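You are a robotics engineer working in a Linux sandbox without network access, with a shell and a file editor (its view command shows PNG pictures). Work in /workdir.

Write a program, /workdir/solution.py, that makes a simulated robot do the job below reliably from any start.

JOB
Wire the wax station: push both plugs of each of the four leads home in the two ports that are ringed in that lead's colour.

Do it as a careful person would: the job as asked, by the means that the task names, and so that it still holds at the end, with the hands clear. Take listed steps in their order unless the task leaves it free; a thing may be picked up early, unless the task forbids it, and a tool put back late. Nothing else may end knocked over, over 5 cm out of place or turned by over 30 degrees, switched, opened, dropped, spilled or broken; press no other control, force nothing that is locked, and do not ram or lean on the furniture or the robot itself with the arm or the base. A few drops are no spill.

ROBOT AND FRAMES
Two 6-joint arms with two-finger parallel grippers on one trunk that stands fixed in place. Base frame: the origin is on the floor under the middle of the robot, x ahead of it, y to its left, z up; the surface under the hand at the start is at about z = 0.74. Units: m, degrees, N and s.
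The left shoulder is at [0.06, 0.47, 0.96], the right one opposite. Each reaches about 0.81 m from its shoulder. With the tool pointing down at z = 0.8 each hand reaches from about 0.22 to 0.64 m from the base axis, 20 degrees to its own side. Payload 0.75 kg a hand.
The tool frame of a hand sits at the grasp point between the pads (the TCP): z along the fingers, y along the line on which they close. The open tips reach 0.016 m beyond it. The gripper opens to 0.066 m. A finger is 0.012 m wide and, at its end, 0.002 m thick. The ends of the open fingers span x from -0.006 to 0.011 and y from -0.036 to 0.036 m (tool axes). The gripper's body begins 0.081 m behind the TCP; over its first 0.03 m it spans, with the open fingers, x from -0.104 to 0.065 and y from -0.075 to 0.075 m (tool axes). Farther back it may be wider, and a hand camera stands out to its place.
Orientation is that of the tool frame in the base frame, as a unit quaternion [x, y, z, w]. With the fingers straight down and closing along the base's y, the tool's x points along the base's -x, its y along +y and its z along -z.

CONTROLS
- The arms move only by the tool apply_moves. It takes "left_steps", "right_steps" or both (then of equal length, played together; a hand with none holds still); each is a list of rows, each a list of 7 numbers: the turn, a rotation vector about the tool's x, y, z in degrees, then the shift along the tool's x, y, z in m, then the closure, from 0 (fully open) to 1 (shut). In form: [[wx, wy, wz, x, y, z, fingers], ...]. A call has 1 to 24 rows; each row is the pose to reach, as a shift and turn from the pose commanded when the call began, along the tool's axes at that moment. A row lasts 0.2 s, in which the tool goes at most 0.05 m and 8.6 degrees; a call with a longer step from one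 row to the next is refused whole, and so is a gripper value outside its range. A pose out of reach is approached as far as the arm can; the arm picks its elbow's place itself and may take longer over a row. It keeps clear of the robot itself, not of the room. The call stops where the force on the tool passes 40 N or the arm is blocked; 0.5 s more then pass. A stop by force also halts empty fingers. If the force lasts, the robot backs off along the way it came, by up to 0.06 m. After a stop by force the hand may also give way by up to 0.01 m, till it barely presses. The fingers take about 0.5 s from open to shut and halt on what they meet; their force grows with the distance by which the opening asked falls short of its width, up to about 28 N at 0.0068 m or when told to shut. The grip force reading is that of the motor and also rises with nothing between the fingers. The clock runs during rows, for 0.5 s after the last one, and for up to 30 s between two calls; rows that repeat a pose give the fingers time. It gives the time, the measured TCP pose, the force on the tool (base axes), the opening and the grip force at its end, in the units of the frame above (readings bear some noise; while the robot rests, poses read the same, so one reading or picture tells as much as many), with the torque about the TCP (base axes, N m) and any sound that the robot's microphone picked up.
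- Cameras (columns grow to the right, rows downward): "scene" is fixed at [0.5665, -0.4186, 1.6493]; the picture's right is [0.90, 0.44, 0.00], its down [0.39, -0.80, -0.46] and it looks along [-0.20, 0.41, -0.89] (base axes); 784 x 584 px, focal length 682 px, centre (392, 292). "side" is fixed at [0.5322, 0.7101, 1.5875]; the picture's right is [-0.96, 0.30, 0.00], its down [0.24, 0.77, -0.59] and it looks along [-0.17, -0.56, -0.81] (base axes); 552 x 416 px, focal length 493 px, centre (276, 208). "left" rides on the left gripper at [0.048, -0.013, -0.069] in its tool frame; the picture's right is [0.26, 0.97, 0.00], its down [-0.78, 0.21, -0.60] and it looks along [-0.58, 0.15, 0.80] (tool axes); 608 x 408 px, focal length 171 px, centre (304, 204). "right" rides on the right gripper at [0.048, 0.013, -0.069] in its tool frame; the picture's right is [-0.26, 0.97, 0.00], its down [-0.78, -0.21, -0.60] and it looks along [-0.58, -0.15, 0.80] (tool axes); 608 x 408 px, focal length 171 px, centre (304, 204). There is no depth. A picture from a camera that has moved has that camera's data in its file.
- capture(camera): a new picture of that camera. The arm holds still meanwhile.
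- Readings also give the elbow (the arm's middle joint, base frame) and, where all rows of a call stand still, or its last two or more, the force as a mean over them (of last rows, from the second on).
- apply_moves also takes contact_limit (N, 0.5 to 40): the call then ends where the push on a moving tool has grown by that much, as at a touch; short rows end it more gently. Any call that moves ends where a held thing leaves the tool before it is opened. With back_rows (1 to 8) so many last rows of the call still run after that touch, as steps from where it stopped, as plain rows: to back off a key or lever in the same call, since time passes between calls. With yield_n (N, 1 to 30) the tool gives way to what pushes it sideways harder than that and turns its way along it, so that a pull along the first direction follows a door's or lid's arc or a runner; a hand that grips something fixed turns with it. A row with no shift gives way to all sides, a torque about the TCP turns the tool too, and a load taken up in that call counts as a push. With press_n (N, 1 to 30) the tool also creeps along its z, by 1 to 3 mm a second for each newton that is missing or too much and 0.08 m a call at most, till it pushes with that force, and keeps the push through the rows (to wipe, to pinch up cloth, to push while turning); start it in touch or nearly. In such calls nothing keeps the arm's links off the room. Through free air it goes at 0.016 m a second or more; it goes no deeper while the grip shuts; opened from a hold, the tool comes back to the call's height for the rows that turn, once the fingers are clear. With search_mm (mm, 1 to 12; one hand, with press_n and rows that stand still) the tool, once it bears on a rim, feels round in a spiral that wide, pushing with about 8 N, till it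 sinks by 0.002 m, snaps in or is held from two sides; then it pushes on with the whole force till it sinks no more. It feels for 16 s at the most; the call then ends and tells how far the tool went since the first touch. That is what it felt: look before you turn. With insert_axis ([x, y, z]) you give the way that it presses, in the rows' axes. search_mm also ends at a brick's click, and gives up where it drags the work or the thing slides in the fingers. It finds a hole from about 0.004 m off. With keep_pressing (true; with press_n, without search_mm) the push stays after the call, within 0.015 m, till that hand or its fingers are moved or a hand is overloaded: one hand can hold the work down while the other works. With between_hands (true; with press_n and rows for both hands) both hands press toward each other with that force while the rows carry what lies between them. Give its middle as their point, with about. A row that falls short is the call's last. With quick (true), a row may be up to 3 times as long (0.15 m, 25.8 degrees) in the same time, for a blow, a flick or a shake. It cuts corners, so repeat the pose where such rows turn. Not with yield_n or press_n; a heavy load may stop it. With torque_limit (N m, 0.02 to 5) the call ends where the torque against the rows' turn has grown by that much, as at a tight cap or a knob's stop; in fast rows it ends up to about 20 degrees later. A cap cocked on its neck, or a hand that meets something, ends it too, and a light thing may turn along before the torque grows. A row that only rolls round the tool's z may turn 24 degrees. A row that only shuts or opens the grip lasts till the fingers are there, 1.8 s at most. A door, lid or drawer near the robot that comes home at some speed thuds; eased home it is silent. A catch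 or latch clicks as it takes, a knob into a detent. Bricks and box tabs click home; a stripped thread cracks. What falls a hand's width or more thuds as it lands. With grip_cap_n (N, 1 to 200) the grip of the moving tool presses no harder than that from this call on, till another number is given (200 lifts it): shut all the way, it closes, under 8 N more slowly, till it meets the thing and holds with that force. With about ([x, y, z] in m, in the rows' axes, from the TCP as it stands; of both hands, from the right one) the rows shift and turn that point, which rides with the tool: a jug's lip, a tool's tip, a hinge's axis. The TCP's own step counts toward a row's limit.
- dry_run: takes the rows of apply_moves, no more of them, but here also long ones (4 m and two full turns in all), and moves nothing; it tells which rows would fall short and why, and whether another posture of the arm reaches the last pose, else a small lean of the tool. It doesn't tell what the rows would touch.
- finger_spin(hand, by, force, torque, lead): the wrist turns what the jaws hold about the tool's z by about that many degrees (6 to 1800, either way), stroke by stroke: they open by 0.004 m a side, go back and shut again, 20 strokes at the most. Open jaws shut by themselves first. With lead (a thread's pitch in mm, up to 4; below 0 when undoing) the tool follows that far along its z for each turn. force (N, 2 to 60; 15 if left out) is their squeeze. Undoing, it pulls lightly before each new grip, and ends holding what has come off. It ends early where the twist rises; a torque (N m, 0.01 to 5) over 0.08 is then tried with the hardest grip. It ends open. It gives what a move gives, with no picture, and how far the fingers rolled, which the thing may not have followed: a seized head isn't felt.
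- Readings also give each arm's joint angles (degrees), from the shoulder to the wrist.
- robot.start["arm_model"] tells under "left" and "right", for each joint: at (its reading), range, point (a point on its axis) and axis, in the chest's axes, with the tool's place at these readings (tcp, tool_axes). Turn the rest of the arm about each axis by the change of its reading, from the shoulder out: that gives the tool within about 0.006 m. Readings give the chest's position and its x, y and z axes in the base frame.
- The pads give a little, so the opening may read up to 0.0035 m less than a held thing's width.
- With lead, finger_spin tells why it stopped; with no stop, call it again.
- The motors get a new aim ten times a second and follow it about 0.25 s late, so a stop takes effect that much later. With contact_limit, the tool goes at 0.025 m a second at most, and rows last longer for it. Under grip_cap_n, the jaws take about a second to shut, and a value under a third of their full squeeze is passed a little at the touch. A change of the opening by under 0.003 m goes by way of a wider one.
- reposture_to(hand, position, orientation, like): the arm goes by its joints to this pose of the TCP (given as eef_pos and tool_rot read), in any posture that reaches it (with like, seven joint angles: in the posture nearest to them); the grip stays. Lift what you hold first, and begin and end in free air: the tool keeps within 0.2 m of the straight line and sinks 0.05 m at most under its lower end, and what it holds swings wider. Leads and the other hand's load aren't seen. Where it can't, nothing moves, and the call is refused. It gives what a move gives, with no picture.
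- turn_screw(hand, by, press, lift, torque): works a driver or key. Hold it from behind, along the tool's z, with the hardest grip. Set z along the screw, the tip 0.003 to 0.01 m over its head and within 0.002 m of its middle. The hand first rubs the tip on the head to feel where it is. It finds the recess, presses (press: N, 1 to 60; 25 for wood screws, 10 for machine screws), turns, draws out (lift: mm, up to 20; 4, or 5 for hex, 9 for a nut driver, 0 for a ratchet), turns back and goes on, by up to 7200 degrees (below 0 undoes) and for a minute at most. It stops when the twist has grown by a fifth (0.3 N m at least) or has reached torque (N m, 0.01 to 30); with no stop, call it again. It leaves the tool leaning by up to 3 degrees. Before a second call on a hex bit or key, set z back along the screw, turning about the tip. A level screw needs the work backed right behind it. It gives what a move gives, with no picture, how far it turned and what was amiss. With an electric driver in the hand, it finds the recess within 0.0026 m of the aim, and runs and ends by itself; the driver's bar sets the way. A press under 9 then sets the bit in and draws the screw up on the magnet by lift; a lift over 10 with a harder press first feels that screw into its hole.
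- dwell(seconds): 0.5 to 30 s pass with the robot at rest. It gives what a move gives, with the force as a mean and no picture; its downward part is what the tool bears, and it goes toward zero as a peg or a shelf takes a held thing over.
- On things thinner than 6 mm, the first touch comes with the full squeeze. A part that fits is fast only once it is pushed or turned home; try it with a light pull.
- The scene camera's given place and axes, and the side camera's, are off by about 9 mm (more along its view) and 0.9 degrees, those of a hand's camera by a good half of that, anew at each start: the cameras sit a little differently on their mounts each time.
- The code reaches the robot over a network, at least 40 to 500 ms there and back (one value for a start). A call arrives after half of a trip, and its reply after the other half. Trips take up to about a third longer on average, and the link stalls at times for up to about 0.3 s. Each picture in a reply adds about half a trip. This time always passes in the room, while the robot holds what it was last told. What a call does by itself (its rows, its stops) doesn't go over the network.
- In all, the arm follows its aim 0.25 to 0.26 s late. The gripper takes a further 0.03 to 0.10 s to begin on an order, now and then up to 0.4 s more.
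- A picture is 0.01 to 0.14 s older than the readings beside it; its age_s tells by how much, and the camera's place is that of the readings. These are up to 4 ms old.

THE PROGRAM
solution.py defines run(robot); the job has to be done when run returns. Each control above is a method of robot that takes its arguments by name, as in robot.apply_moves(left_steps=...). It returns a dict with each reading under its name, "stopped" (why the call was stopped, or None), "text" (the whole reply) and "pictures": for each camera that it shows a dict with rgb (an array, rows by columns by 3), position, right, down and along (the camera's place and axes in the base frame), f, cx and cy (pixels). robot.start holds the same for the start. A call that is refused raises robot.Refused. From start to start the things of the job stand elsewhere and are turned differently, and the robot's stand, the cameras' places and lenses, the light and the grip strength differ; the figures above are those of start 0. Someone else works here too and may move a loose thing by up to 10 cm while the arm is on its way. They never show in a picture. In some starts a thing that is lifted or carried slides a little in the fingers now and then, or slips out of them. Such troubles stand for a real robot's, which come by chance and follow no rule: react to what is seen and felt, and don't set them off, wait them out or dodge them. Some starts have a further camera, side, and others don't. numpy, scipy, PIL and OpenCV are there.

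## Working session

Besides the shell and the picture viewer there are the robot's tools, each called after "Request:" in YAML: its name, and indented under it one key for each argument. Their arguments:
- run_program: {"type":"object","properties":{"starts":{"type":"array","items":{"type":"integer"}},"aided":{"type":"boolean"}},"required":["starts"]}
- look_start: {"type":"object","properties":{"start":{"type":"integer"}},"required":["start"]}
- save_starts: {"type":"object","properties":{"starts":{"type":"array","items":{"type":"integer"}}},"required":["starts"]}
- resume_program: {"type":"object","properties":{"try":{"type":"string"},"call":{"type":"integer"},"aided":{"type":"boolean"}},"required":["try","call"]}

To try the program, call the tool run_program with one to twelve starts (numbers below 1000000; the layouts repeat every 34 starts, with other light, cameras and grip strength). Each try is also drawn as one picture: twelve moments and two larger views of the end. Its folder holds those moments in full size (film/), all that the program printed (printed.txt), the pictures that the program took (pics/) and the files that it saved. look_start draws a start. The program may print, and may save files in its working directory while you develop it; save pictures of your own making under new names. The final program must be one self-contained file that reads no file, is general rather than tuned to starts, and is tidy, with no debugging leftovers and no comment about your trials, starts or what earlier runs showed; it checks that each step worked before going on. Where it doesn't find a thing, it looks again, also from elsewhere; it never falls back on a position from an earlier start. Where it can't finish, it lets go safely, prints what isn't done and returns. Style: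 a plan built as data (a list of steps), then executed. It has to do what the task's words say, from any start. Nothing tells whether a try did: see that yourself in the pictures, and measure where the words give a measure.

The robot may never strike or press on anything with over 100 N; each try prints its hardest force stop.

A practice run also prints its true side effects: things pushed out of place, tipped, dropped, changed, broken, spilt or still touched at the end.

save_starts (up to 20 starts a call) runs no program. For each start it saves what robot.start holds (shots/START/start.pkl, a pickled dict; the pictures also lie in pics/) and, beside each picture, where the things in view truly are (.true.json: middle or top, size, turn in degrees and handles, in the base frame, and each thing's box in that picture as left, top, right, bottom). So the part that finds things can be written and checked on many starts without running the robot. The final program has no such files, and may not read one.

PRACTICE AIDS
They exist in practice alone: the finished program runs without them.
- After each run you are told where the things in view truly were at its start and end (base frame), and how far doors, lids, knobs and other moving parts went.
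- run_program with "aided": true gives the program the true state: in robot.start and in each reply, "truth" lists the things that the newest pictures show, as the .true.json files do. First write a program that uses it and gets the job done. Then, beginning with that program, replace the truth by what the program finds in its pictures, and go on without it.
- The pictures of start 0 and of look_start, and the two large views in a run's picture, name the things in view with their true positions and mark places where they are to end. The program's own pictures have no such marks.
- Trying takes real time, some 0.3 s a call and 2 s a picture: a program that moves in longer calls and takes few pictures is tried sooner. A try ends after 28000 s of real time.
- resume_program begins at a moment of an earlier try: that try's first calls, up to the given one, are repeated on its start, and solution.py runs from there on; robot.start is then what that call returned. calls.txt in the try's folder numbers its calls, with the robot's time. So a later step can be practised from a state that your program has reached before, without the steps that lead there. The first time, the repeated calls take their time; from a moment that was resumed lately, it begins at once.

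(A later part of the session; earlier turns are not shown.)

```bash
cd /workdir && cat dev/hook.py && cat dev/mk.sh && cat dev/br.py && cat dev/mock.py && cat dev/lib.py && ls runs
```

```text
# ================================================================ development only
import builtins, pickle, time, traceback, io, zlib, glob
np.set_printoptions(precision=1, suppress=True, linewidth=200)
DEV = dict(log=[], pics=0, t=0.0, snaps={}, fits=[], views={})
RESUME = None
def dbg(*a):
    with open('dbg.txt', 'a') as f: builtins.print(f"[{len(DEV['log'])} t={DEV['t']:.0f} p={DEV['pics']}]", *a, file=f)
def print(*a): builtins.print(*a); dbg('**', *a)
class Recorder:
    def __init__(s, robot): s._r = robot; s.start = robot.start; s.Refused = robot.Refused; DEV['robot'] = s
    def __getattr__(s, name):
        def call(**kw):
            r = getattr(s._r, name)(**kw); e = dict(r); e['pictures'] = {}
            for c, p in r['pictures'].items():
                DEV['pics'] += 1; e['pictures'][c] = dict(p, rgb=cv2.imencode('.png', p['rgb'], [cv2.IMWRITE_PNG_COMPRESSION, 1])[1])
            DEV['t'] = r.get('t', DEV['t']); DEV['log'].append((name, kw, e))
            if name == 'apply_moves': DEV['last'] = r
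            if r['stopped']: dbg('STOP', r['stopped'][:70])
            if r.get('heard'): dbg('HEARD', r['heard'])
            x = [l for l in r['text'].split('\n') if l and not l.startswith(('left', 'right', 'chest', 't:', 'heard', 'stop'))]
            if x and name == 'apply_moves': dbg('TEXT', x)
            return r
        return call
class _P(pickle.Pickler):
    def persistent_id(s, o):
        if isinstance(o, type) and o in (Job, Arm, Row, Table, Plug, Port, Sighting, Grip, Move, View): return ('cls', o.__name__)
        if isinstance(o, Recorder): return ('robot', 0)
        if isinstance(o, Grip) and o in GRIPS: return ('grip', GRIPS.index(o))
class _U(pickle.Unpickler):
    def persistent_load(s, p): return globals()[p[1]] if p[0] == 'cls' else DEV.get('robot') if p[0] == 'robot' else GRIPS[p[1] % len(GRIPS)]
def thaw(b): return _U(io.BytesIO(zlib.decompress(b))).load()
def wrap(owner, name, after=None, before=None):
    f = globals()[name] if owner is None else getattr(owner, name)
    def g(*a, **k):
        if before: before(*a, **k)
        r = f(*a, **k)
        if after: after(r, *a, **k)
        return r
    g.__name__ = name
    globals().__setitem__(name, g) if owner is None else setattr(owner, name, g)
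mm = lambda v: np.asarray(v) * 1000
def desc(p): return f"{p.colour[0]}{np.round(mm(p.centre)).astype(int).tolist()}{heading(p.axes[:, 0]) / DEG:.0f}{'' if p.fresh else '?'}"
def _snap(job):
    if RESUME and not DEV.get('resumed'):
        DEV['resumed'] = True; old = thaw(pickle.load(open(glob.glob(f'/workdir/runs/{RESUME[0]}*')[0] + '/log.pkl', 'rb'))['snaps'][RESUME[1]]); job.__dict__.update(old.__dict__)
    v, job.views = job.views, []; b = io.BytesIO(); _P(b).dump(job); job.views = v; DEV['snaps'][len(DEV['log'])] = zlib.compress(b.getvalue(), 1); DEV['job'] = job
wrap(Job, 'next_plan', lambda r, job: dbg('PLAN', *dict.fromkeys(s[0].__name__ for s in r), '|', *map(desc, job.table.plugs)), _snap)
wrap(Job, 'begin', None, lambda job, m: dbg(f"MOVE cost {m.cost:.2f}", desc(m.plug), f"port y {m.port.position[1]:.3f} hold", mm(m.grip.hold.centre), f"tilt {np.arcsin(m.grip.hold.axes[2, 0]) / DEG:.0f} roll {m.grip.roll / DEG:.0f} gap {m.grip.gap} seat", m.roll if m.roll is None else round(m.roll / DEG), 'tail', m.tail and desc(m.tail), 'crowd %.2f' % job.table.crowding(m.plug, m.grip.footprint, 0.0095)))
def _cal(r, job):
    for p in job.row.ports: dbg(p.colour, mm(p.position), '%.1f' % (heading(p.axis) / DEG), len(p.sightings))
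    for a in job.arms.values(): dbg(a.errors[:6] / DEG, mm(a.errors[6:9]), a.errors[9:] / DEG)
wrap(Job, 'calibrate', _cal)
wrap(Arm, 'look', lambda v, arm: DEV['views'].__setitem__(DEV['pics'], (arm.side, arm.errors.copy())))
def _fit(r, view, guess, spread, clear, starts=(0,), **k):
    DEV['fits'].append(dict(pic=DEV['pics'], colour=guess.colour, guess=(guess.centre, guess.axes), fit=(r[0].centre, r[0].axes), share=r[1], multi=len(starts) > 1))
    if len(starts) > 1: d = r[0].seen_from(guess.centre, guess.axes); dbg('  fit', mm(d.centre), f"pitch {np.arcsin(d.axes[2, 0]) / DEG:.1f} yaw {heading(d.axes[:, 0]) / DEG:.1f} share {r[1]:.2f}")
wrap(None, 'fit_plug', _fit)
wrap(None, 'ring_offset', lambda r, *a: dbg('  ring', mm(r)))
wrap(Arm, 'settle', lambda r, arm, p, R, *a, **k: dbg('  settled', mm(arm.pose()[0] - p), 'sag', arm.sag / DEG, 'q', np.round(arm.joints / DEG)))
def _adv(r, arm, p, R, on, force=0, **k):
    port = min(DEV['job'].row.ports, key=lambda q: norm(q.position - p)); F = DEV['last'][arm.name + '_force']
    if arm.hold is not None and abs(on[2]) < 0.1: h = arm.hold.moved(*arm.pose()); dbg('  feed', force * np.sign(on[0]), mm(h.centre + PLUG_HALF * h.axes[:, 0] - port.position), 'F', F)
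    else: dbg('  down', mm(arm.pose()[0] - p), 'F', F)
wrap(Arm, 'advance', _adv)
wrap(Arm, 'grip', lambda r, arm, gap: dbg('  gap %.1f' % mm(arm.gap)) if gap == 0 else 0)
wrap(Job, 'go', lambda r, job, arm, p, R, **k: dbg('  went', arm.name, np.round(mm(p)), 'off', mm(arm.pose()[0] - p)))
_run = run
def run(robot):
    t0 = time.time()
    try: _run(Recorder(robot))
    except BaseException: dbg(traceback.format_exc()); raise
    finally:
        dbg('END real %.0f cpu %.0f' % (time.time() - t0, time.process_time()))
        pickle.dump(dict(start={k: v for k, v in robot.start.items()}, **{k: DEV[k] for k in ('log', 'snaps', 'fits', 'views')}), open('log.pkl', 'wb'))
#!/bin/bash
# mk.sh [extra files]: builds solution.py with the development hook
cd /workdir; cat src/*.py "$@" dev/hook.py > solution.py; python3 -c "import solution"
"""br.py rundir-prefix [from to]: brief log, feeds on one line"""
import sys,re,glob
f=glob.glob(f'/workdir/runs/{sys.argv[1]}*')[0]+'/dbg.txt'
a,b=(int(x) for x in sys.argv[2:4]) if len(sys.argv)>3 else (0,99999)
acc=''
for l in open(f):
    m=re.match(r'\[(\d+) t=(\d+) p=(\d+)\] +(.*)',l)
    if not m: print(l.rstrip()); continue
    c,t,p,s=m.groups()
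    if not a<=int(c)<=b: continue
    s=re.sub(r' +',' ',s).replace('[ ','[').replace(' ]',']')
    if s.startswith('went') or re.match(r'\*\* \w+ plug',s) and not re.match(r'\*\* \w+ plug, (left|right)',s): continue
    if s.startswith('**') and 'plug, ' in s: acc+=' '+s.split(', ')[1]; continue
    if s.startswith('feed'):
        m=re.match(r'feed (\S+) \[(.*?)\]',s); v=[float(x) for x in m[2].split()]; F=float(m[1])
        acc+=f" {F:.0f}:{v[0]:.1f}"+(f"({v[1]:.1f},{v[2]:.1f})" if abs(F)<5 else ''); continue
    if s.startswith('settled'): acc+=' S'; continue
    if s.startswith('HEARD'): acc+=' '+s[6:].upper(); continue
    if s.startswith('STOP'): acc+=' BLK' if 'blocked' in s else ' '+s; continue
    if s.startswith('down'): acc+=' '+s.split(' F')[0]; continue
    if s.startswith('gap'): acc+=' '+s; continue
    if s.startswith('ring'): acc+=' ring'+s[s.index('['):].replace('-0. ','0 ').replace('0. ','0 ').replace('[0 ','['); continue
    if s.startswith('PLAN review'): acc+=' (review)'; continue
    if acc: print('     '+acc); acc=''
    if s.startswith('fit'): acc=f" p{p} "+s.replace('pitch ','p').replace('yaw ','y').replace('share ','s'); continue
    if s.startswith('PLAN'): s='PLAN '+s.split('|')[1]
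    print(f'[{c} t{t} p{p}]',s)
print('     '+acc)
exec(open('/workdir/dev/lib.py').read())
import json,time,io,contextlib
YS=np.array([.354,.294,.138,.082,.026,-.03,-.166,-.296]); COL='red yellow yellow red green blue blue green'.split()
class Fake:
    class Refused(Exception): pass
    def __init__(s,start):
        s.start=start; s.t=0; s.calls=0; s.pose={h:(np.array(start[h+'_eef_pos']),Rotation.from_quat(start[h+'_tool_rot']).as_matrix()) for h in ('left','right')}; s.gap=dict(left=.066,right=.066); s.minclear=1; s.job=None; s.minarm=1; s.snap=0
    def apply_moves(s,**kw):
        (k,rows),=kw.items(); h=k.split('_')[0]; p,R=s.pose[h]; rows=np.array(rows); assert len(rows)<=24
        st=np.diff(np.r_[np.zeros((1,7)),rows],axis=0); assert norm(st[:,3:6]).max()<=0.05,norm(st[:,3:6]).max()
        Q=rot(np.r_[np.zeros((1,3)),rows[:,:3]]*DEG); assert Rotation.from_matrix(transposed(Q[:-1])@Q[1:]).magnitude().max()<8.6*DEG
        P=p+rows[:,3:6]@R.T; A=R@Q[1:]; s.pose[h]=P[-1],A[-1]; s.gap[h]=max((1-rows[-1,6])*.066,0.0115); s.t+=0.2*len(rows)+0.8; s.calls+=1
        o='left' if h=='right' else 'right'; H=posed(hand_points(s.gap[h]),P,A); s.minarm=min(s.minarm,norm(H[:,::5,None]-posed(hand_points(.03),*s.pose[o])[::5]).min())
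        if s.job.row.ports and len(rows)>9: s.minclear=min(s.minclear,s.job.table.clearance(H).min())
        r=dict(stopped=None)
        for g in s.pose: r[g+'_eef_pos']=s.pose[g][0]; r[g+'_tool_rot']=Rotation.from_matrix(s.pose[g][1]).as_quat(); r[g+'_finger_gap']=s.gap[g]
        return r
class MJob(Job):
    def look(s,arm): s.robot.t+=0.5
    def calibrate(s):
        s.row.ports=s.P; s.row.calibrate=lambda:None; s.table.plugs=list(s.T)
    def look_down(s,target,distance):
        s.table.study=lambda v:None; Job.look_down(s,target,distance)
        s.table.plugs=[p for p in s.table.plugs if norm(p.centre-target)>0.15]+[p for p in s.T if norm(p.centre-target)<=0.15]
        for p in s.T:
            if norm(p.centre-target)<=0.15: p.fresh=True
    def hover(s,m):
        s.go(m.arm,*tool_pose(m.plug,m.grip.hold,m.grip.roll,HOVER),gap=m.grip.gap); s.table.plugs=[p for p in s.table.plugs if p is not m.plug]; s.T=[p for p in s.T if p is not m.plug]; s.log.append(f"{m.plug.colour[0]}{m.arm.name[0].upper()}{'' if m.roll is not None else '*'}{round(m.grip.roll/DEG) or ''}/{'' if m.roll is None else round(m.roll/DEG)}")
    def lay_down(s,m): Job.lay_down(s,m); s.T.append(s.table.plugs[-1]); s.log.append(str(np.round(s.T[-1].centre[:2],2))+str(round(heading(s.T[-1].axes[:,0])/DEG)))
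    def tow(s,m):
        a=m.tail.centre; Job.tow(s,m); m.tail.axes=frame_along(a-m.tail.centre); s.log.append('tow'+str(np.round(m.arm.pose()[0],2))+str(np.round(m.tail.centre[:2]-a[:2],2)))
    def draw_out(s,m): m.port.state='empty'; s.log.append('OUT')
    def find_held(s,m,v): return None
    def find_port(s,p,v,pl): return replace(p)
    def push(s,m,port):
        m.arm.advance(*tool_pose(port.plug(-0.001),m.arm.hold,m.roll),port.axis); s.robot.t+=12; return True
    def inspect(s,port,just_left=None):
        if not just_left: m=s.port_move(port); s.go(m.arm,*tool_pose(m.plug,m.grip.hold,m.roll,HOVER),gap=OPEN_GAP)
        port.state='home'
JOINT_PLAY[:]=0
for n in map(int,sys.argv[1:]):
    rng=np.random.default_rng(n); st=pickle.load(open(f'/workdir/shots/{n%34}/start.pkl','rb')); T=json.load(open(f'/workdir/shots/{n%34}/pics/000_scene.true.json'))['things']
    R=Fake(st); J=MJob(R); R.job=J; J.T=[]; J.log=[]
    for t in T:
        if 'plug' in t['name']:
            col=t['name'].split()[0]; c=np.array(t['centre']); ks=[np.array(k) for u in T if u['name']==col+' lead' for k in u['corners']]
            if not ks: continue
            a=unit((c-min(ks,key=lambda k:norm(k-c)))*[1,1,0]); J.T.append(Plug(col,c,frame_along(a)))
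    fx=max(rng.uniform(.47,.57),max(p.centre[0] for p in J.T)+0.012); ys=(YS+rng.uniform(-.12,.12))*rng.choice([1,-1])
    J.P=sorted([Port(c,np.array([fx,y,.7855])) for c,y in zip(COL,ys)],key=lambda p:-p.position[1])
    t0=time.process_time(); out=io.StringIO()
    with contextlib.redirect_stdout(out):
        for k in range(MOST_PLANS):
            plan=J.next_plan()
            if not plan: break
            J.execute(plan)
        for a in J.arms.values(): J.execute([(J.park,a)])
    print(n,'home',sum(p.state=='home' for p in J.P),'left',len(J.T),'fx %.2f t %.0f calls %d cpu %.1f clear %.4f arms %.2f'%(fx,R.t,R.calls,time.process_time()-t0,R.minclear,R.minarm),' '.join(J.log),*[l for l in out.getvalue().split('\n') if 'fail' in l][:4])
    for p in J.T:
        print('   left',p.colour,p.centre,round(heading(p.axes[:,0])/DEG),'ports',ys.round(2))
        for g in GRIPS:
            poses=[tool_pose(p,g.hold,g.roll,h) for h in (0,HOVER)]; room=min(J.table.clearance(posed(hand_points(g.gap),*q)) for q in poses)
            m=[min(joint_margin(a.solve(*q)) for q in poses)/DEG for a in J.arms.values()]
            if room>-0.003: print('     ',g.hold.centre,g.hold.axes[:,0],round(g.roll/DEG),'room %.4f'%room,np.round(m))
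import sys,glob,pickle,types,os
import numpy as np, cv2
np.set_printoptions(precision=4,suppress=True,linewidth=200)
exec(''.join(open(f).read() for f in sorted(glob.glob('/workdir/src/*.py'))))
def rundir(r): return sorted(glob.glob(f'/workdir/runs/{r}*'))[0]
def load(r):
    L=pickle.load(open(rundir(r)+'/log.pkl','rb')); P=[None]; last=L['start']
    for name,kw,e in L['log']:
        if 'left_eef_pos' in e: last=e
        for c,p in e['pictures'].items(): P.append((c,p,last))
    L['P']=P; return L
def pic(L,i):
    c,p,last=L['P'][i]; return dict(p,rgb=cv2.imdecode(p['rgb'],1))
def mkview(L,i,errors=None):
    c,p,last=L['P'][i]; s=1 if c=='left' else -1
    arm=Arm(types.SimpleNamespace(start=last),s); arm.errors=(errors or L['extra']['errors'])[s]
    v=View(arm,pic(L,i)); arm.joints=v.joints; return v
def sheet(ims,nc,out='/workdir/dev/a.png'):
    ims=list(ims)
    while len(ims)%nc: ims.append(ims[0]*0)
    cv2.imwrite(out,np.vstack([np.hstack(ims[i:i+nc]) for i in range(0,len(ims),nc)]))
def track(L):
    """commanded and measured joints after each move"""
    st=L['start']; cmd={}; out=[]
    def meas(e,h): return np.array(e[h+'_eef_pos']),Rotation.from_quat(e[h+'_tool_rot']).as_matrix()
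    for h in ('left','right'): cmd[h]=meas(st,h)
    for i,(name,kw,e) in enumerate(L['log'],1):
        for h,s in (('left',1),('right',-1)):
            if name=='apply_moves' and h+'_steps' in kw:
                r=np.array(kw[h+'_steps'][-1]); p,R=cmd[h]; cmd[h]=(p+R@r[3:6],R@rot(r[:3]*DEG))
                out.append(dict(i=i,s=s,aim=inverse(s,*cmd[h]),q=inverse(s,*meas(e,h)),F=np.array(e[h+'_force']),T=np.array(e[h+'_torque']),n=len(kw[h+'_steps'])))
    return out
def jac(s,q):
    p,R=forward(s,q); P,Rs=forward(s,q+1e-6*np.eye(6)); return np.r_[(P-p).T,Rotation.from_matrix(Rs@R.T).as_rotvec().T]/1e-6
def overlay(v,c,F,half=45,sc=4,label='',draw=True):
    m=np.round(v.project(c)).astype(int); im=(v.rgb[:,:,::-1]*255).astype(np.uint8); im=cv2.copyMakeBorder(im,half,half,half,half,0)
    m=np.clip(m,0,[607,407]); im=cv2.resize(im[m[1]:m[1]+2*half,m[0]:m[0]+2*half],None,fx=sc,fy=sc,interpolation=cv2.INTER_CUBIC)
    for S in (PLUG_BODY,PLUG_BOOT) if draw else ():
        uv=v.project(c+S@F.T); h=cv2.convexHull(np.float32((uv-m+half+0.5)*sc-0.5))
        cv2.polylines(im,[np.int32(h*16)],True,(255,0,255),1,cv2.LINE_AA,4)
    im=im[::-1,::-1].copy(); cv2.putText(im,label,(5,20),0,0.6,(0,255,255),2); return im
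003_start0
004_start0
005_start0
005_start12
006_start0
007_start0
008_start0
009_start0
010_start0
011_start0
012_start0
013_start0
014_start1
014_start2
```

```bash
cd /workdir && python3 dev/br.py 014_start2 | cut -c1-200 | head -400
```

```text
[0 t0 p0] PLAN 
[33 t73 p16] red [515.5 345.4 787.9] -0.7 5
[33 t73 p16] yellow [514.8 285.6 788.1] -0.7 6
[33 t73 p16] yellow [513. 129.9 788.6] -0.7 10
[33 t73 p16] red [512.3 73.8 788.8] -0.6 8
[33 t73 p16] green [511.8 17.7 789.] -0.6 9
[33 t73 p16] blue [511.2 -38.5 789.1] -0.5 9
[33 t73 p16] blue [510. -174.8 789.3] -0.5 9
[33 t73 p16] green [509.1 -304.6 789.3] -0.5 5
[33 t73 p16] [-2. -0.1 -0.2 3.8 -1.9 -0.7] [0.9 -3.6 -2.4] [-0.5 -0.1 0.]
[33 t73 p16] [-0.1 -0.4 -0. -1. 1.4 -2.1] [0.7 -1.4 0.7] [-0.1 -0.2 -0.]
[33 t73 p16] PLAN  y[433, -110, 750]-83 g[237, -295, 750]-97 b[287, -245, 749]-99 r[473, 33, 749]-82 r[401, 519, 749]98 y[378, 377, 749]96 g[292, 193, 749]83 b[359, 243, 749]81
[33 t73 p16] MOVE cost -2.56 r[401, 519, 749]98 port y 0.345 hold [1.2 0. 12.8] tilt 30 roll 0 gap 0.024 seat 15 tail r[473, 33, 749]-82 crowd 0.01
      left hand: seat it.
      p17 fit [0.1 -1. -0.6] p-1.4 y0.4 s0.96 S down [1.3 -1.1 2.] gap 11.7
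      p18 fit [0.5 -0.1 -0.3] p0.3 y0.4 s0.76 ring[0 -0.3] S 0:-18.6(0.3,-0.4) 0:-15.2(1.3,-0.4) 0:-12.9(0.1,-1.1) 0:-8.8(0.5,-0.1) 4:-7.4(0.4,0.2) 8:-6.6 12:-5.7 16:-4.0 20:-3.2 SNAP 24:1.1 24:1.2 ri
      p19 fit [1. 0.3 0.1] p-0.8 y-0.6 s0.68 (review)
[64 t149 p20] PLAN  y[433, -107, 749]-84 g[237, -295, 750]-97? b[287, -245, 749]-99? r[422, 163, 749]-82? y[378, 377, 749]96? g[292, 193, 749]83? b[359, 243, 749]81?
[64 t149 p20] MOVE cost -0.55 y[433, -107, 749]-84 port y 0.130 hold [1.7 0. 13.8] tilt 30 roll 8 gap 0.024 seat 0 tail None crowd 0.00
      left hand: seat it.
      p21 fit [0.4 -0.8 1.2] p0.3 y-0.2 s0.96 S down [0.2 -0.3 3.7] gap 11.5
      p22 fit [0.2 0. 1.4] p0.9 y0.4 s0.86 ring[-0.1 0.1] S 0:-22.3(1.2,0.5) 0:-18.3(0.1,1.5) 0:-16.7(0.1,-1.0) 0:-12.9(0.2,-0.5) 4:-11.0(1.2,-0.0) 8:-10.2 12:-8.2 16:-5.4 20:-3.2 SNAP 24:1.2 24:1.5 r
      p23 fit [1.1 0. 0.1] p-0.4 y0.1 s0.79 (review)
[92 t208 p24] PLAN  r[424, 186, 749]-68 y[376, 411, 749]119 b[359, 243, 749]79 g[237, -295, 750]-97? b[287, -245, 749]-99? g[292, 193, 749]83?
[92 t208 p24] MOVE cost -2.53 r[424, 186, 749]-68 port y 0.074 hold [1.7 0. 13.8] tilt 30 roll -8 gap 0.024 seat 0 tail None crowd 0.00
      left hand: seat it.
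      p25 fit [-0. -0.7 0.] p-0.1 y0.3 s0.98 S down [0.3 1.4 3.6] gap 11.6
      p26 fit [-0.1 -0.1 0.8] p0.8 y-0.2 s0.75 ring[-0.2 0.1] S 0:-18.0(1.5,-0.1) 0:-14.6(-1.0,0.1) 0:-11.7(0.5,0.1) 0:-9.0(-0.1,-0.4) 4:-7.2(-0.1,0.4) 8:-5.9 12:-4.8 16:-3.6 20:-0.8 SNAP 24:1.4 24:1.
      p27 fit [0.9 0.2 0.1] p-0.3 y-0.0 s0.74 (review)
[118 t261 p28] PLAN  g[292, 194, 749]83 b[357, 233, 750]80 y[376, 411, 749]119? g[237, -295, 750]-97? b[287, -245, 749]-99?
[118 t261 p28] MOVE cost 0.04 g[292, 194, 749]83 port y 0.018 hold [1.2 0. 12.8] tilt 30 roll 0 gap 0.024 seat -10 tail None crowd 0.00
      left hand: seat it.
      p29 fit [0.1 0.3 -0.3] p-0.9 y0.7 s0.98 S down [0.1 0.3 3.] gap 11.5
      p30 fit [0.1 -0. 0.5] p2.5 y0.3 s0.67 ring[-0.1 0.2] S 0:-18.6(0.4,0.3) 0:-15.7(-0.5,-0.2) 0:-11.8(0.7,-0.1) 0:-8.8(-0.2,0.3) 4:-7.4(0.3,0.6) 8:-6.5 12:-5.7 16:-3.8 20:-0.5 SNAP 24:1.1 24:1.2 ri
      p31 fit [0.8 0.3 0.1] p-0.1 y-0.6 s0.69 (review)
[149 t327 p32] PLAN  g[236, -320, 749]-85 b[286, -243, 749]-99 b[357, 233, 750]80? y[376, 411, 749]119?
[149 t327 p32] MOVE cost 0.05 g[236, -320, 749]-85 port y -0.305 hold [1.6 0. 14.1] tilt 22 roll -15 gap 0.024 seat -10 tail None crowd 0.00
      right hand: seat it.
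      p33 fit [0.4 0.1 -0.3] p-0.5 y-0.1 s0.97 S down [2. 0.6 3.3] gap 11.7
      p34 fit [-0.2 0.3 -0.3] p-1.2 y-0.1 s0.63 ring[0.3 -0.4] S 0:-19.4(0.3,-0.9) 0:-14.0(0.3,-0.1) 0:-12.5(0.3,-1.4) 0:-10.3(0.4,-0.9) 4:-9.8(0.4,-0.6) 8:-8.7 12:-8.4 -0:-15.5(0.4,0.5)
      p35 fit [-0. 0.1 0.4] p0.2 y0.1 s0.72 ring[0.4 -0.1] S 0:-18.7(0.7,-0.3) 0:-15.6(0.5,0.0) 0:-11.1(0.2,-0.1) 0:-9.9(0.8,-0.5) 4:-9.6(0.8,-0.2) 8:-9.5 12:-8.7 -0:-14.9(1.7,0.9)
      p36 fit [-0.2 0.1 0.2] p0.2 y0.2 s0.73 ring[0.2 -0.1] S 0:-18.6(-0.1,0.8) 0:-15.1(-0.1,1.8) 0:-12.2(0.5,1.0) 0:-10.2(1.0,0.9) 4:-9.8(1.0,1.1) 8:-9.5 12:-8.7 -0:-15.3(2.6,2.9)
      p37 fit [-0.5 0. -0.1] p-2.9 y0.1 s0.65 ring[0.4 -0.3] S 0:-18.3(0.9,-2.5) 0:-15.5(0.6,-1.5) 0:-11.8(0.5,-1.9) 0:-10.2(0.7,-1.4) 4:-9.7(0.8,-1.3) 8:-8.8 12:-7.8 -0:-14.9(2.0,0.1)
      p38 fit [-0.2 0.1 0.4] p1.9 y-0.1 s0.75 ring[0.6 -0.2] S 0:-17.6(1.6,-0.2) 0:-14.7(2.2,-0.6) 0:-12.6(1.6,-0.9) 0:-10.5(1.1,-0.3) 4:-10.1(1.1,-0.1) 8:-9.0 12:-8.4 -0:-14.7(2.6,1.1)
      p39 fit [0. 0. 0.1] p0.0 y-0.2 s0.73 ring[0.5 -0.3] S 0:-19.2(-1.4,-0.1) 0:-15.0(-1.6,0.0) 0:-11.9(0.6,-0.2) S 0:-18.1(-1.3,-0.0) 0:-15.2(-0.8,-0.1) 0:-12.2(-0.5,-0.7) 0:-10.2(0.8,-0.3) 4:-9.4(0
[225 t465 p39] ** Step 'seat' failed: the plug does not go in.
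      down [4.1 1.5 3.] (review)
[232 t480 p40] PLAN  g[426, -160, 749]1 b[286, -243, 749]-99? b[357, 233, 750]80? y[376, 411, 749]119?
[232 t480 p40] MOVE cost -1.96 g[426, -160, 749]1 port y -0.305 hold [1.2 0. 12.8] tilt 30 roll 0 gap 0.024 seat -10 tail None crowd 0.00
      right hand: seat it.
      p41 fit [0.1 -0.2 0.6] p0.6 y0.3 s0.97 S down [-0.4 0.7 2.5] gap 11.6
      p42 fit [-1. 0.2 -0.1] p0.5 y-0.4 s0.62 ring[0.2 0.] S 0:-17.9(0.6,-0.5) 0:-15.4(0.6,-1.1) 0:-11.8(0.0,0.1) 0:-10.6(0.3,-0.4) 4:-9.5(0.6,-0.1) 8:-8.8 12:-7.4 16:-6.4 20:-5.7 24:-3.2 SNAP 28:-1.3
      p43 fit [1. -0.3 0.1] p-0.5 y0.9 s0.81 (review)
[260 t533 p44] PLAN  b[286, -245, 749]-96 b[357, 233, 750]80? y[376, 411, 749]119?
[260 t533 p44] MOVE cost 0.41 b[286, -245, 749]-96 port y -0.175 hold [1.7 0. 13.8] tilt 30 roll -8 gap 0.024 seat 0 tail None crowd 0.00
      right hand: seat it.
      p45 fit [0.6 0.1 -0.1] p-0.8 y0.1 s0.97 S down [2. -0.4 3.3] gap 11.9
      p46 fit [0. 0.2 1.1] p3.7 y-0.4 s0.75 ring[0.1 -0.2] S 0:-18.5(0.1,-0.4) 0:-15.1(0.1,0.3) 0:-11.7(0.3,-0.5) 0:-9.6(0.6,-0.2) 4:-8.6(0.5,0.2) 8:-7.6 12:-6.7 16:-5.1 20:-2.5 SNAP 24:-0.5 24:-0.3 r
      p47 fit [1.1 -0.3 0.] p-0.5 y0.6 s0.83 (review)
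[287 t588 p48] PLAN  y[380, 422, 750]106 b[356, 243, 749]79
[287 t588 p48] MOVE cost -0.45 y[380, 422, 750]106 port y 0.286 hold [1.2 0. 12.8] tilt 30 roll 0 gap 0.024 seat 5 tail None crowd 0.00
      left hand: seat it.
      p49 fit [6.2 -0.6 -0.8] p-2.6 y-0.5 s0.97 S down [1.1 0.3 1.6] gap 11.5
      p50 fit [1. -0.1 -0.1] p-0.7 y0.9 s0.89 ring[-0.1 -0.] S 0:-21.8(-0.0,0.3) 0:-18.4(1.4,0.0) 0:-15.5(-0.0,-0.1) 0:-12.8(-0.3,-0.5) 4:-11.3(0.5,0.3) 8:-10.5 12:-9.5 16:-6.6 20:-4.5 24:-1.4 SNAP 28
      p51 fit [1.1 0.2 0.1] p-0.3 y-0.3 s0.83 (review)
[316 t646 p52] PLAN  b[310, 225, 749]92
[316 t646 p52] MOVE cost 0.13 b[310, 225, 749]92 port y -0.038 hold [3.8 0. 11.3] tilt 30 roll 0 gap 0.024 seat -25 tail None crowd 0.01
      left hand: seat it.
      p53 fit [0.2 0.3 0.2] p-0.7 y0.2 s0.98 S down [0.9 0.3 2.7] gap 11.7
      p54 fit [-0.8 -0.1 0.1] p-0.1 y0.4 s0.68 ring[0 0.3] S 0:-17.9(0.8,0.1) 0:-15.6(-0.0,0.5) 0:-11.8(-0.4,0.1) 0:-9.9(-0.2,0.2) 4:-7.6(0.5,0.6) 8:-6.6 12:-6.1 16:-4.8 20:-4.0 BLK 24:-1.9 BLK SNAP 2
      p55 fit [1. 0.1 0.1] p-0.2 y-0.4 s0.78
[343 t702 p55] PLAN 
      ring[-0.2 -0.2]
      p56 fit [0.9 0.2 0.1] p-0.5 y-0.2 s0.71 ring[-0.3 -0.]
      p57 fit [0.9 0.2 0.1] p-0.2 y-0.1 s0.82 ring[-0.3 0.2]
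      p58 fit [0.7 -0.2 0.1] p0.0 y0.3 s0.89 ring[-0.3 0.2]
      p59 fit [0.8 0.1 0.1] p-0.3 y-0.1 s0.77 ring[-0.3 0.5]
      p60 fit [0.6 0. 0.] p-0.0 y0.4 s0.78 ring[0.2 0.3]
      p61 fit [0.9 -0.1 0.1] p-0.1 y0.5 s0.82 ring[0.3 0.4]
      p62 fit [1. -0.3 0.1] p-0.5 y0.7 s0.80
[358 t734 p62] PLAN 
[359 t738 p62] ** Done: all eight plugs are home.
[359 t738 p62] END real 865 cpu 55
     
```

```bash
cd /workdir && python3 dev/br.py 014_start1 | cut -c1-260 | head -150
```

```text
[0 t0 p0] PLAN 
[33 t67 p16] red [515.8 347.2 784.7] -0.5 6
[33 t67 p16] yellow [515.6 287.2 784.4] -0.5 7
[33 t67 p16] yellow [515. 131.2 784.] -0.5 9
[33 t67 p16] red [514.8 75.3 783.7] -0.4 9
[33 t67 p16] green [514.4 19.4 783.3] -0.4 8
[33 t67 p16] blue [514.1 -36.5 783.1] -0.4 8
[33 t67 p16] blue [512.7 -172.5 782.8] -0.6 4
[33 t67 p16] green [511.4 -302.6 782.5] -0.3 5
[33 t67 p16] [0.2 0.3 -0.4 -1.2 -1.3 -3.1] [-2.6 -2.1 7.6] [-0.2 0.1 -0.1]
[33 t67 p16] [-1.1 0.2 0.3 1.9 -0.5 -1.] [7.7 -2. -8.8] [0.3 -0.2 0.]
[33 t67 p16] PLAN  r[326, -149, 744]-84 g[331, -354, 744]-80 b[462, -349, 745]-93 y[452, -58, 745]-88 b[503, 141, 744]85 r[275, 333, 744]96 y[432, 432, 744]92 g[251, 113, 744]102
[33 t67 p16] MOVE cost -3.15 b[462, -349, 745]-93 port y -0.173 hold [-1.2 0. 15.2] tilt 22 roll 15 gap 0.024 seat 0 tail b[503, 141, 744]85 crowd 0.02
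      right hand: seat it.
      p17 fit [2.1 -0.9 0.1] p-1.8 y-0.9 s0.98 S down [-0.5 0.4 3.1] gap 11.7
      p18 fit [-0.5 -0.1 1.3] p5.7 y1.3 s0.56 ring[-0.1 0.3] S 0:-18.1(-0.2,-0.5) 0:-14.6(0.6,0.7) 0:-12.3(0.1,0.3) 0:-10.3(0.1,0.5) 4:-9.6(0.1,0.9) 8:-9.5 12:-9.2 -0:-15.1(-0.7,0.5)
      p19 fit [-0.4 -0. 0.] p-0.7 y-0.1 s0.48 ring[-0.1 0.2] S 0:-18.7(0.3,0.4) 0:-14.7(-0.4,0.1) 0:-12.3(0.7,0.5) 0:-10.5(1.0,-1.4) 4:-10.3(1.0,-1.5) 8:-10.2 12:-10.2 -0:-17.1(0.6,-2.7)
      p20 fit [-0.5 -0.1 -0.6] p-5.6 y-0.9 s0.56 ring[0.1 0.3] S 0:-17.0(-1.0,2.0) 0:-15.9(-0.3,1.4) 0:-12.5(0.2,2.0) 0:-10.6(0.1,1.4) 4:-9.1(0.1,1.5) 8:-8.8 12:-7.8 -0:-15.0(2.1,0.5)
      p21 fit [-0. -0.1 0.1] p-0.7 y-0.6 s0.60 ring[0 0.3] S 0:-18.5(0.5,-0.8) 0:-16.0(0.0,-1.0) 0:-12.7(0.9,-1.1) 0:-11.0(0.3,-1.4) 4:-10.6(0.3,-1.3) 8:-10.6 12:-10.3 -0:-17.2(-0.0,-1.6)
      p22 fit [-0.1 0.1 0.3] p1.7 y0.3 s0.61 ring[0 0.4] S 0:-17.6(1.4,0.5) 0:-14.7(1.8,0.7) 0:-12.6(1.6,0.3) 0:-11.2(2.2,-1.1) 4:-10.9(2.6,-1.2) 8:-10.7 12:-10.7 -0:-17.4(3.1,-2.1)
      p23 fit [-0.1 -0. -0.2] p-2.1 y-0.1 s0.60 ring[0 0.3] S 0:-18.0(-1.3,0.3) 0:-15.0(-1.5,-0.2) 0:-12.5(-1.3,0.2) 0:-11.2(-0.2,1.0) 4:-10.5(-0.5,1.3) 8:-9.8 12:-8.0 -0:-15.2(-0.9,1.7)
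[108 t205 p23] ** Step 'seat' failed: the plug does not go in.
      down [1. 2.8 2.6] (review)
[116 t222 p24] PLAN  y[431, 433, 744]93 r[326, -149, 744]-84? g[331, -354, 744]-80? y[452, -58, 745]-88? b[448, 12, 744]85? r[275, 333, 744]96? g[251, 113, 744]102? b[420, -180, 744]0?
[116 t222 p24] MOVE cost -1.70 y[431, 433, 744]93 port y 0.287 hold [1.7 0. 13.8] tilt 30 roll -8 gap 0.024 seat 10 tail None crowd 0.00
      left hand: seat it.
      p25 fit [0.7 0.4 1.6] p0.5 y-0.1 s0.97 S down [0.1 -0.9 2.1] gap 11.2
      p26 fit [0. -0. 0.5] p0.6 y0.8 s0.82 ring[-0.2 0.1] S 0:-21.4(-0.2,-0.1) 0:-18.6(0.8,0.1) 0:-16.5(0.2,0.2) 0:-13.2(0.9,-0.3) 4:-11.7(0.8,0.6) 8:-9.9 12:-6.9 16:-5.6 20:-4.7 24:-4.2 28:-3.0 SNAP 32:-0.3 32:-0.0 ring[-0.1 0.]
      p27 fit [0.7 0. 0.1] p-0.1 y-0.1 s0.79 (review) (review)
[149 t292 p29] PLAN  y[449, -72, 745]-125 g[329, -358, 744]-81 b[425, -176, 745]41 b[499, -11, 744]62 r[326, -149, 744]-84? r[275, 333, 744]96? g[251, 113, 744]102?
[149 t292 p29] MOVE cost -3.30 b[425, -176, 745]41 port y -0.173 hold [1.6 0. 14.1] tilt 22 roll 15 gap 0.024 seat 0 tail b[499, -11, 744]62 crowd 0.00
      right hand: seat it.
      p30 fit [0.5 0.1 -0.2] p-1.6 y0.4 s0.97 S down [2. 0.8 3.8] gap 11.6
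      p31 fit [-2.1 -0.3 0.9] p-1.5 y0.4 s0.65 ring[-0.2 0.3] S 0:-17.6(0.2,-0.1) 0:-13.9(-0.4,0.7) 0:-11.7(-0.4,-0.2) 0:-10.5(-0.1,0.1) 4:-9.4(0.1,0.0) 8:-8.9 12:-7.7 -0:-14.9(1.2,-0.4)
      p32 fit [-0.1 -0. 0.5] p1.1 y-0.3 s0.60 ring[0 0.2] S 0:-18.4(0.0,0.4) 0:-15.5(-0.8,-0.7) 0:-11.5(-0.0,0.1) 0:-10.4(-0.1,0.3) 4:-8.9(-0.2,0.5) 8:-7.9 12:-7.3 16:-6.4 SNAP 20:-2.7 20:-1.8 ring[-0.3 0.3]
      p33 fit [0.5 -0. 0.1] p-0.2 y0.1 s0.52 (review)
[189 t367 p34] PLAN  y[439, -85, 744]-133 b[380, -270, 745]51 g[329, -358, 744]-81? r[326, -149, 744]-84? r[275, 333, 744]96? g[251, 113, 744]102?
[189 t367 p34] MOVE cost -0.28 b[380, -270, 745]51 port y -0.037 hold [2.2 0. 14.6] tilt 30 roll 15 gap 0.024 seat 5 tail None crowd 0.00
      right hand: seat it.
      p35 fit [1. 0.4 0.1] p-1.5 y0.1 s0.92 S down [-0.2 -0.8 3.3] gap 11.3
      p36 fit [-2.7 -0.4 0.9] p-0.1 y0.5 s0.60 ring[-0.2 -0.3] S 0:-17.7(0.3,-0.4) 0:-14.7(-1.1,-0.7) 0:-12.0(0.1,-1.3) 0:-10.6(-0.2,-0.8) 4:-9.7(-0.0,-0.5) 8:-9.3 12:-7.7 -0:-16.8(0.2,-2.8)
      p37 fit [-0.3 0.1 0.5] p1.5 y-0.3 s0.68 ring[0.1 -0.2] S 0:-18.0(1.0,-0.5) 0:-15.4(-0.7,0.4) 0:-12.3(0.6,0.5) 0:-10.3(-0.1,0.2) 4:-9.2(-0.0,0.2) 8:-8.0 12:-7.7 -0:-15.6(1.6,-0.5)
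      p38 fit [-0.4 -0. 0.2] p-0.2 y-0.5 s0.64 ring[0 -0.2] S 0:-17.3(0.0,2.2) 0:-15.0(-0.0,1.7) 0:-12.9(0.2,0.5) 0:-10.7(-0.3,0.6) 4:-10.3(-0.4,0.6) 8:-9.3 12:-7.9 -0:-12.2(-0.5,0.5)
      p39 fit [-0.2 -0. 0.1] p-0.4 y-0.1 s0.70 ring[0.2 -0.1] S 0:-18.6(0.8,-2.7) 0:-16.2(0.7,-2.3) 0:-12.2(0.4,-1.0) 0:-11.6(1.1,-1.4) 4:-11.4(1.2,-1.7) 8:-11.3 12:-10.7 -0:-20.4(3.0,-4.8)
      p40 fit [0.7 0.2 0.8] p7.0 y0.2 s0.61 ring[-0.2 -0.1] S 0:-18.6(1.7,0.5) 0:-15.7(1.8,-0.2) 0:-12.1(2.6,0.7) S 0:-18.2(1.0,-0.7) 0:-15.0(1.4,-0.2) 0:-11.5(1.9,-0.0) 0:-10.8(2.2,-0.5) 4:-10.6(2.2,-0.6) 8:-10.5 12:-10.4 -0:-17.5(2.6,-2.3)
      p41 fit [-0.4 -0.1 -0.5] p-2.8 y-0.1 s0.62 ring[-0.2 -0.3] S 0:-18.4(-1.2,-1.7) 0:-15.7(-2.3,-1.1) 0:-12.0(-1.8,0.0) 0:-10.6(-0.1,0.3) 4:-9.6(-0.5,0.5) 8:-9.1 12:-7.3 16:-6.6 SNAP 20:-2.3 20:-2.1 ring[-0.3 -0.1]
      p42 fit [0.9 -0.2 0.1] p-0.2 y0.7 s0.58 (review)
[282 t527 p43] PLAN  g[247, 130, 745]100 y[439, -85, 744]-133? g[329, -358, 744]-81? r[326, -149, 744]-84? r[275, 333, 744]96?
[282 t527 p43] MOVE cost 0.71 g[247, 130, 745]100 port y 0.019 hold [1.7 0. 13.8] tilt 30 roll 8 gap 0.024 seat -10 tail None crowd 0.00
      left hand: seat it.
      p44 fit [-2.7 1. 0.3] p-0.6 y0.8 s0.97 S down [0.9 -0.9 3.] gap 11.7
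      p45 fit [0.4 -0.1 0.4] p-0.2 y1.0 s0.65 ring[0 -0.2] S 0:-18.8(0.3,0.3) 0:-16.0(-0.1,-0.3) 0:-10.4(-0.5,1.8) S 0:-18.5(-0.2,-0.2) 0:-16.3(-0.4,-0.9) 0:-12.0(-0.1,0.3) 0:-9.0(0.7,0.1) 4:-8.5(0.7,0.4) 8:-6.8 12:-5.5 16:-5.0 20:-4.0 SNAP 24:-0.2 24:-0.0 rin
      p46 fit [1.1 0.3 0.] p-0.6 y-0.7 s0.77 (review)
[316 t596 p47] PLAN  r[331, -150, 745]-80 g[329, -365, 745]-79 y[439, -85, 744]-133? r[275, 333, 744]96?
[316 t596 p47] MOVE cost -0.77 g[329, -365, 745]-79 port y -0.303 hold [1.2 0. 12.8] tilt 30 roll 0 gap 0.024 seat -10 tail None crowd 0.00
      right hand: seat it.
      p48 fit [-0.2 -1. 0.1] p-1.2 y-0.4 s0.91 S down [0.3 0.2 2.5] gap 11.6
      p49 fit [-0.4 -0.3 1.8] p2.7 y1.4 s0.50 ring[0 0.5] S 0:-18.8(0.2,-0.3) 0:-15.7(-0.7,1.1) 0:-11.8(-0.5,0.5) 0:-9.4(0.6,0.4) 4:-8.3(0.5,0.9) 8:-7.3 12:-6.3 16:-5.3 20:-2.9 SNAP 24:-0.5 24:-0.3 ring[0 0.5]
      p50 fit [0.8 0.1 0.] p0.1 y-0.8 s0.48 (review)
[344 t650 p51] PLAN  y[438, -86, 745]-133 r[331, -150, 745]-80? r[275, 333, 744]96?
[344 t650 p51] MOVE cost 1.15 y[438, -86, 745]-133 port y 0.131 hold [0.8 0. 10.2] tilt -5 roll 0 gap 0.019 seat None tail None crowd 0.00
      right hand: lay it.
      p52 fit [-1. 0.2 0.6] p0.1 y-0.1 s0.94 S down [1.3 2. 2.5] gap 11.4 down [12.7 -1.2 5.8] (review)
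[357 t680 p53] PLAN  r[364, -108, 744]-47 y[345, -65, 746]-133 r[275, 333, 744]96?
[357 t680 p53] MOVE cost 0.63 y[345, -65, 746]-133 port y 0.131 hold [2.2 0. 14.6] tilt 30 roll 15 gap 0.024 seat 0 tail None crowd 0.02
      left hand: seat it.
      p54 fit [-1.3 2.1 -0.2] p-1.0 y-7.0 s0.50 S down [0.3 0.4 1.8] gap 11.8
      p55 fit [2.6 0.2 2.3] p-3.6 y-0.9 s0.39
[368 t710 p55] ** Step 'seat' failed: the plug does not lie well in the fingers.
      down [4.1 -1.1 3.6] (review)
[375 t724 p56] PLAN  y[409, 117, 745]-115 r[364, -108, 744]-47? r[275, 333, 744]96?
[375 t724 p56] MOVE cost 0.26 y[409, 117, 745]-115 port y 0.131 hold [3.8 0. 11.3] tilt 30 roll 0 gap 0.024 seat 0 tail None crowd 0.00
      left hand: seat it.
      p57 fit [0.8 -0.2 1.7] p2.5 y1.2 s0.96 S down [1.4 -1.1 0.7] gap 11.7
      p58 fit [-0.1 -0. 0.2] p4.1 y0.9 s0.85 ring[0 0.1] S 0:-22.1(-0.4,-0.5) 0:-19.4(0.1,-0.8) 0:-17.1(-0.4,0.3) 0:-14.0(-2.0,0.3) 4:-13.8(-2.1,0.2) 8:-13.7 12:-13.6 -0:-18.8(-1.2,-0.7)
      p59 fit [0. -0. -0.] p-0.0 y0.6 s0.84 ring[0 0.] S 0:-21.7(-0.2,0.0) 0:-19.7(-0.5,0.2) 0:-17.3(-1.6,0.5) S 0:-22.3(1.2,0.2) 0:-18.9(-0.3,-0.2) 0:-16.3(-1.7,-0.2) S 0:-22.3(0.7,1.0) 0:-19.8(-0.2,-1.0) 0:-16.3(-1.5,0.7) 0:-14.5(-2.0,0.3) 4:-14.0(-2.1,0.1) 
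      p60 fit [0. -0.1 0.1] p0.2 y0.1 s0.84 ring[0.1 0.] S 0:-22.1(-0.2,2.3) 0:-20.3(-0.7,1.5) 0:-16.4(-1.2,1.2) S 0:-22.7(0.5,1.8) 0:-20.0(0.0,0.6) 0:-16.7(-1.1,1.0) S 0:-22.3(-0.2,1.8) 0:-20.1(-0.9,1.4) 0:-18.0(-1.4,1.0) 0:-14.5(-1.7,1.5) 4:-14.0(-1.6,2.0) 8
      p61 fit [0. -0. 0.] p0.1 y-0.0 s0.83 ring[0.1 0.] S 0:-22.5(-0.8,-2.3) 0:-21.5(-0.9,-2.9) 0:-17.8(-2.7,-1.4) S 0:-21.7(0.4,-1.6) 0:-20.1(0.4,-1.8) 0:-17.2(-1.0,-1.7) S 0:-22.6(-0.1,-2.2) 0:-20.2(-0.4,-1.8) 0:-17.3(-1.5,-1.3) 0:-14.1(-1.9,-1.3) 4:-13.9(-1
      p62 fit [-0.1 -0. 0.1] p0.0 y-0.1 s0.80 ring[0.2 0.] S 0:-21.8(2.2,-0.6) 0:-19.4(1.3,-0.9) 0:-16.4(0.4,-0.5) S 0:-24.1(1.4,-0.2) 0:-19.8(-0.2,-0.0) 0:-16.6(-0.1,-0.4) S 0:-20.8(1.4,-0.1) 0:-19.8(1.7,0.3) 0:-17.1(0.6,0.1) 0:-14.1(-0.5,0.1) 4:-12.6(0.5,0.3
      p63 fit [1.1 0.3 0.1] p-0.2 y-1.1 s0.81 (review)
[482 t907 p64] PLAN  r[277, 341, 745]94 r[364, -108, 744]-47?
[482 t907 p64] MOVE cost 0.61 r[277, 341, 745]94 port y 0.347 hold [1.2 0. 12.8] tilt 30 roll 0 gap 0.024 seat 15 tail None crowd 0.00
      left hand: seat it.
      p65 fit [0.6 -0. 1.3] p0.1 y0.3 s0.97 S down [1.2 -1. 1.1] gap 12.0
      p66 fit [-0.3 -0.1 0.5] p1.6 y0.4 s0.81 ring[-0.2 0.] S 0:-18.8(1.0,-1.4) 0:-15.0(-0.3,0.3) 0:-12.5(0.2,-0.5) 0:-9.5(0.3,0.5) 4:-8.4(0.2,0.8) 8:-8.1 12:-7.0 16:-4.4 SNAP 20:-1.5 20:-0.2 ring[-0.2 0.]
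      p67 fit [0.8 -0. 0.1] p-0.2 y0.4 s0.76 (review)
[509 t959 p68] PLAN  r[437, -59, 744]-30
[509 t959 p68] MOVE cost 0.59 r[437, -59, 744]-30 port y 0.075 hold [1.2 0. 12.8] tilt 30 roll 0 gap 0.024 seat 0 tail None crowd 0.15
      left hand: seat it.
      p69 fit [-0. 2.9 0.2] p-0.5 y-8.4 s0.39
[511 t964 p69] ** Step 'hover' failed: the plug is not where it was.
      (review)
[513 t969 p70] PLAN 
[521 t987 p74] PLAN  r[435, -72, 744]-54
[521 t987 p74] MOVE cost 0.40 r[435, -72, 744]-54 port y 0.075 hold [1.2 0. 14.7] tilt 5 roll 0 gap 0.019 seat None tail None crowd 0.00
      right hand: lay it.
      p75 fit [0.4 1.2 0.1] p0.1 y-4.1 s0.29
[524 t997 p75] ** Step 'hover' failed: the plug is not where it was.
      (review)
[526 t1003 p76] PLAN  r[425, -49, 745]-54
[526 t1003 p76] MOVE cost 2.62 r[425, -49, 745]-54 port y 0.075 hold [1.2 0. 14.7] tilt -5 roll 0 gap 0.019 seat None tail None crowd 0.00
      right hand: lay it.
      p77 fit [-3.7 0.1 0.1] p0.3 y2.0 s0.43
[528 t1011 p77] ** Step 'hover' failed: the plug is not where it was.
      (review)
[530 t1018 p78] PLAN  r[424, -49, 745]-56
[530 t1018 p78] MOVE cost 4.25 r[424, -49, 745]-56 port y 0.075 hold [1.2 0. 12.8] tilt 30 roll 0 gap 0.019 seat 0 tail None crowd 0.27
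      left hand: seat it.
      p79 fit [4.6 -0.6 0.7] p-0.1 y1.6 s0.25
[533 t1029 p79] ** Step 'hover' failed: the plug is not where it was.
      (review)
[535 t1034 p80] PLAN  r[430, -61, 745]-52
[535 t1034 p80] MOVE cost 3.61 r[430, -61, 745]-52 port y 0.075 hold [9.2 -0. 14.] tilt -5 roll 0 gap 0.019 seat None tail None crowd 0.00
      right hand: lay it.
      p81 fit [-6.7 0.3 0.3] p-0.2 y-1.5 s0.27
[538 t1045 p81] ** Step 'hover' failed: the plug is not where it was.
[538 t1045 p81] PLAN  r[430, -61, 745]-52?
[538 t1045 p81] MOVE cost 5.00 r[502, 347, 785]-1 port y 0.347 hold [1.2 0. 12.8] tilt 30 roll 10 gap 0.024 seat 10 tail r[430, -61, 745]-52? crowd 0.00
      left hand: seat it.
      p82 fit [-0.5 -0.3 0.7] p-0.6 y0.7 s0.80 S down [0.1 0.5 0.2] gap 11.5 -0:-4.3(0.9,0.7) POP -0:-11.5(-2.1,3.3) -6:-23.5
      p83 fit [-1.3 -0.1 -0.5] p-0.2 y0.8 s0.82 ring[-0.1 0.] S 0:-17.6(0.2,-0.5) 0:-15.1(-0.3,0.3) 0:-12.1(0.9,0.3) 0:-8.9(0.8,0.6) 4:-8.0(0.5,0.6) 8:-6.4 12:-5.6 16:-5.3 20:-3.0 SNAP 24:-0.6 24:-0.4 ring[-0.2 0.1]
      p84 fit [0.8 0.3 0.2] p-0.3 y-0.6 s0.80 (review)
[572 t1112 p85] PLAN  r[381, 214, 744]-21
[572 t1112 p85] MOVE cost 1.39 r[381, 214, 744]-21 port y 0.075 hold [2.2 0. 14.6] tilt 30 roll 15 gap 0.024 seat 0 tail None crowd 0.00
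      left hand: seat it.
      p86 fit [2.4 -1.7 1.5] p0.3 y0.5 s0.96 S down [-0.5 -1.3 2.8] gap 11.6
      p87 fit [0. -0.1 0.9] p1.0 y0.2 s0.69 ring[-0.4 -0.2] S 0:-18.8(-0.2,0.1) 0:-16.1(-1.0,0.0) 0:-14.1(-2.4,-0.6) S 0:-18.5(-0.6,-0.1) 0:-17.2(-1.4,-0.5) 0:-11.1(0.8,-0.5) 0:-10.2(0.1,-1.2) 4:-8.2(0.3,-0.8) 8:-7.4 12:-6.8 16:-5.8 20:-4.6 SNAP 24:-0.1 24:0.1
      p88 fit [0.9 0. 0.1] p-0.4 y0.2 s0.78
[604 t1170 p88] PLAN 
      ring[-0.2 0.3]
      p89 fit [0.8 0.2 0.1] p-0.4 y-0.3 s0.78 ring[-0.4 0.2]
      p90 fit [0.5 -0.6 0.] p0.6 y1.5 s0.80 ring[0.1 -0.2]
      p91 fit [-0.1 -0.4 0.1] p0.5 y0.9 s0.87 ring[-0.1 -0.]
      p92 fit [0.1 1.1 0.2] p-0.4 y-3.0 s0.81 ring[0 0.1]
      p93 fit [0.7 0.8 -0.1] p-0.2 y-1.2 s0.26
[615 t1194 p93] ** Step 'inspect' failed: a blue port is empty.
[615 t1194 p93] PLAN 
[621 t1206 p96] PLAN  b[433, -50, 745]-96
[621 t1206 p96] MOVE cost -0.18 b[433, -50, 745]-96 port y -0.037 hold [1.2 0. 14.7] tilt -5 roll 0 gap 0.019 seat None tail None crowd 0.00
      right hand: lay it.
      p97 fit [-1.7 0.4 0.1] p0.1 y0.4 s0.37
[623 t1213 p97] ** Step 'hover' failed: the plug is not where it was.
      (review)
[625 t1220 p98] PLAN  b[434, -54, 745]-99
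[625 t1220 p98] MOVE cost 0.44 b[434, -54, 745]-99 port y -0.037 hold [-0.4 0. 16.1] tilt 30 roll 15 gap 0.024 seat -25 tail None crowd 0.02
      left hand: seat it.
      p99 fit [3.2 0.1 0.7] p-0.0 y11.0 s0.39
[628 t1230 p99] ** Step 'hover' failed: the plug is not where it was.
      (review)
[630 t1236 p100] PLAN 
```

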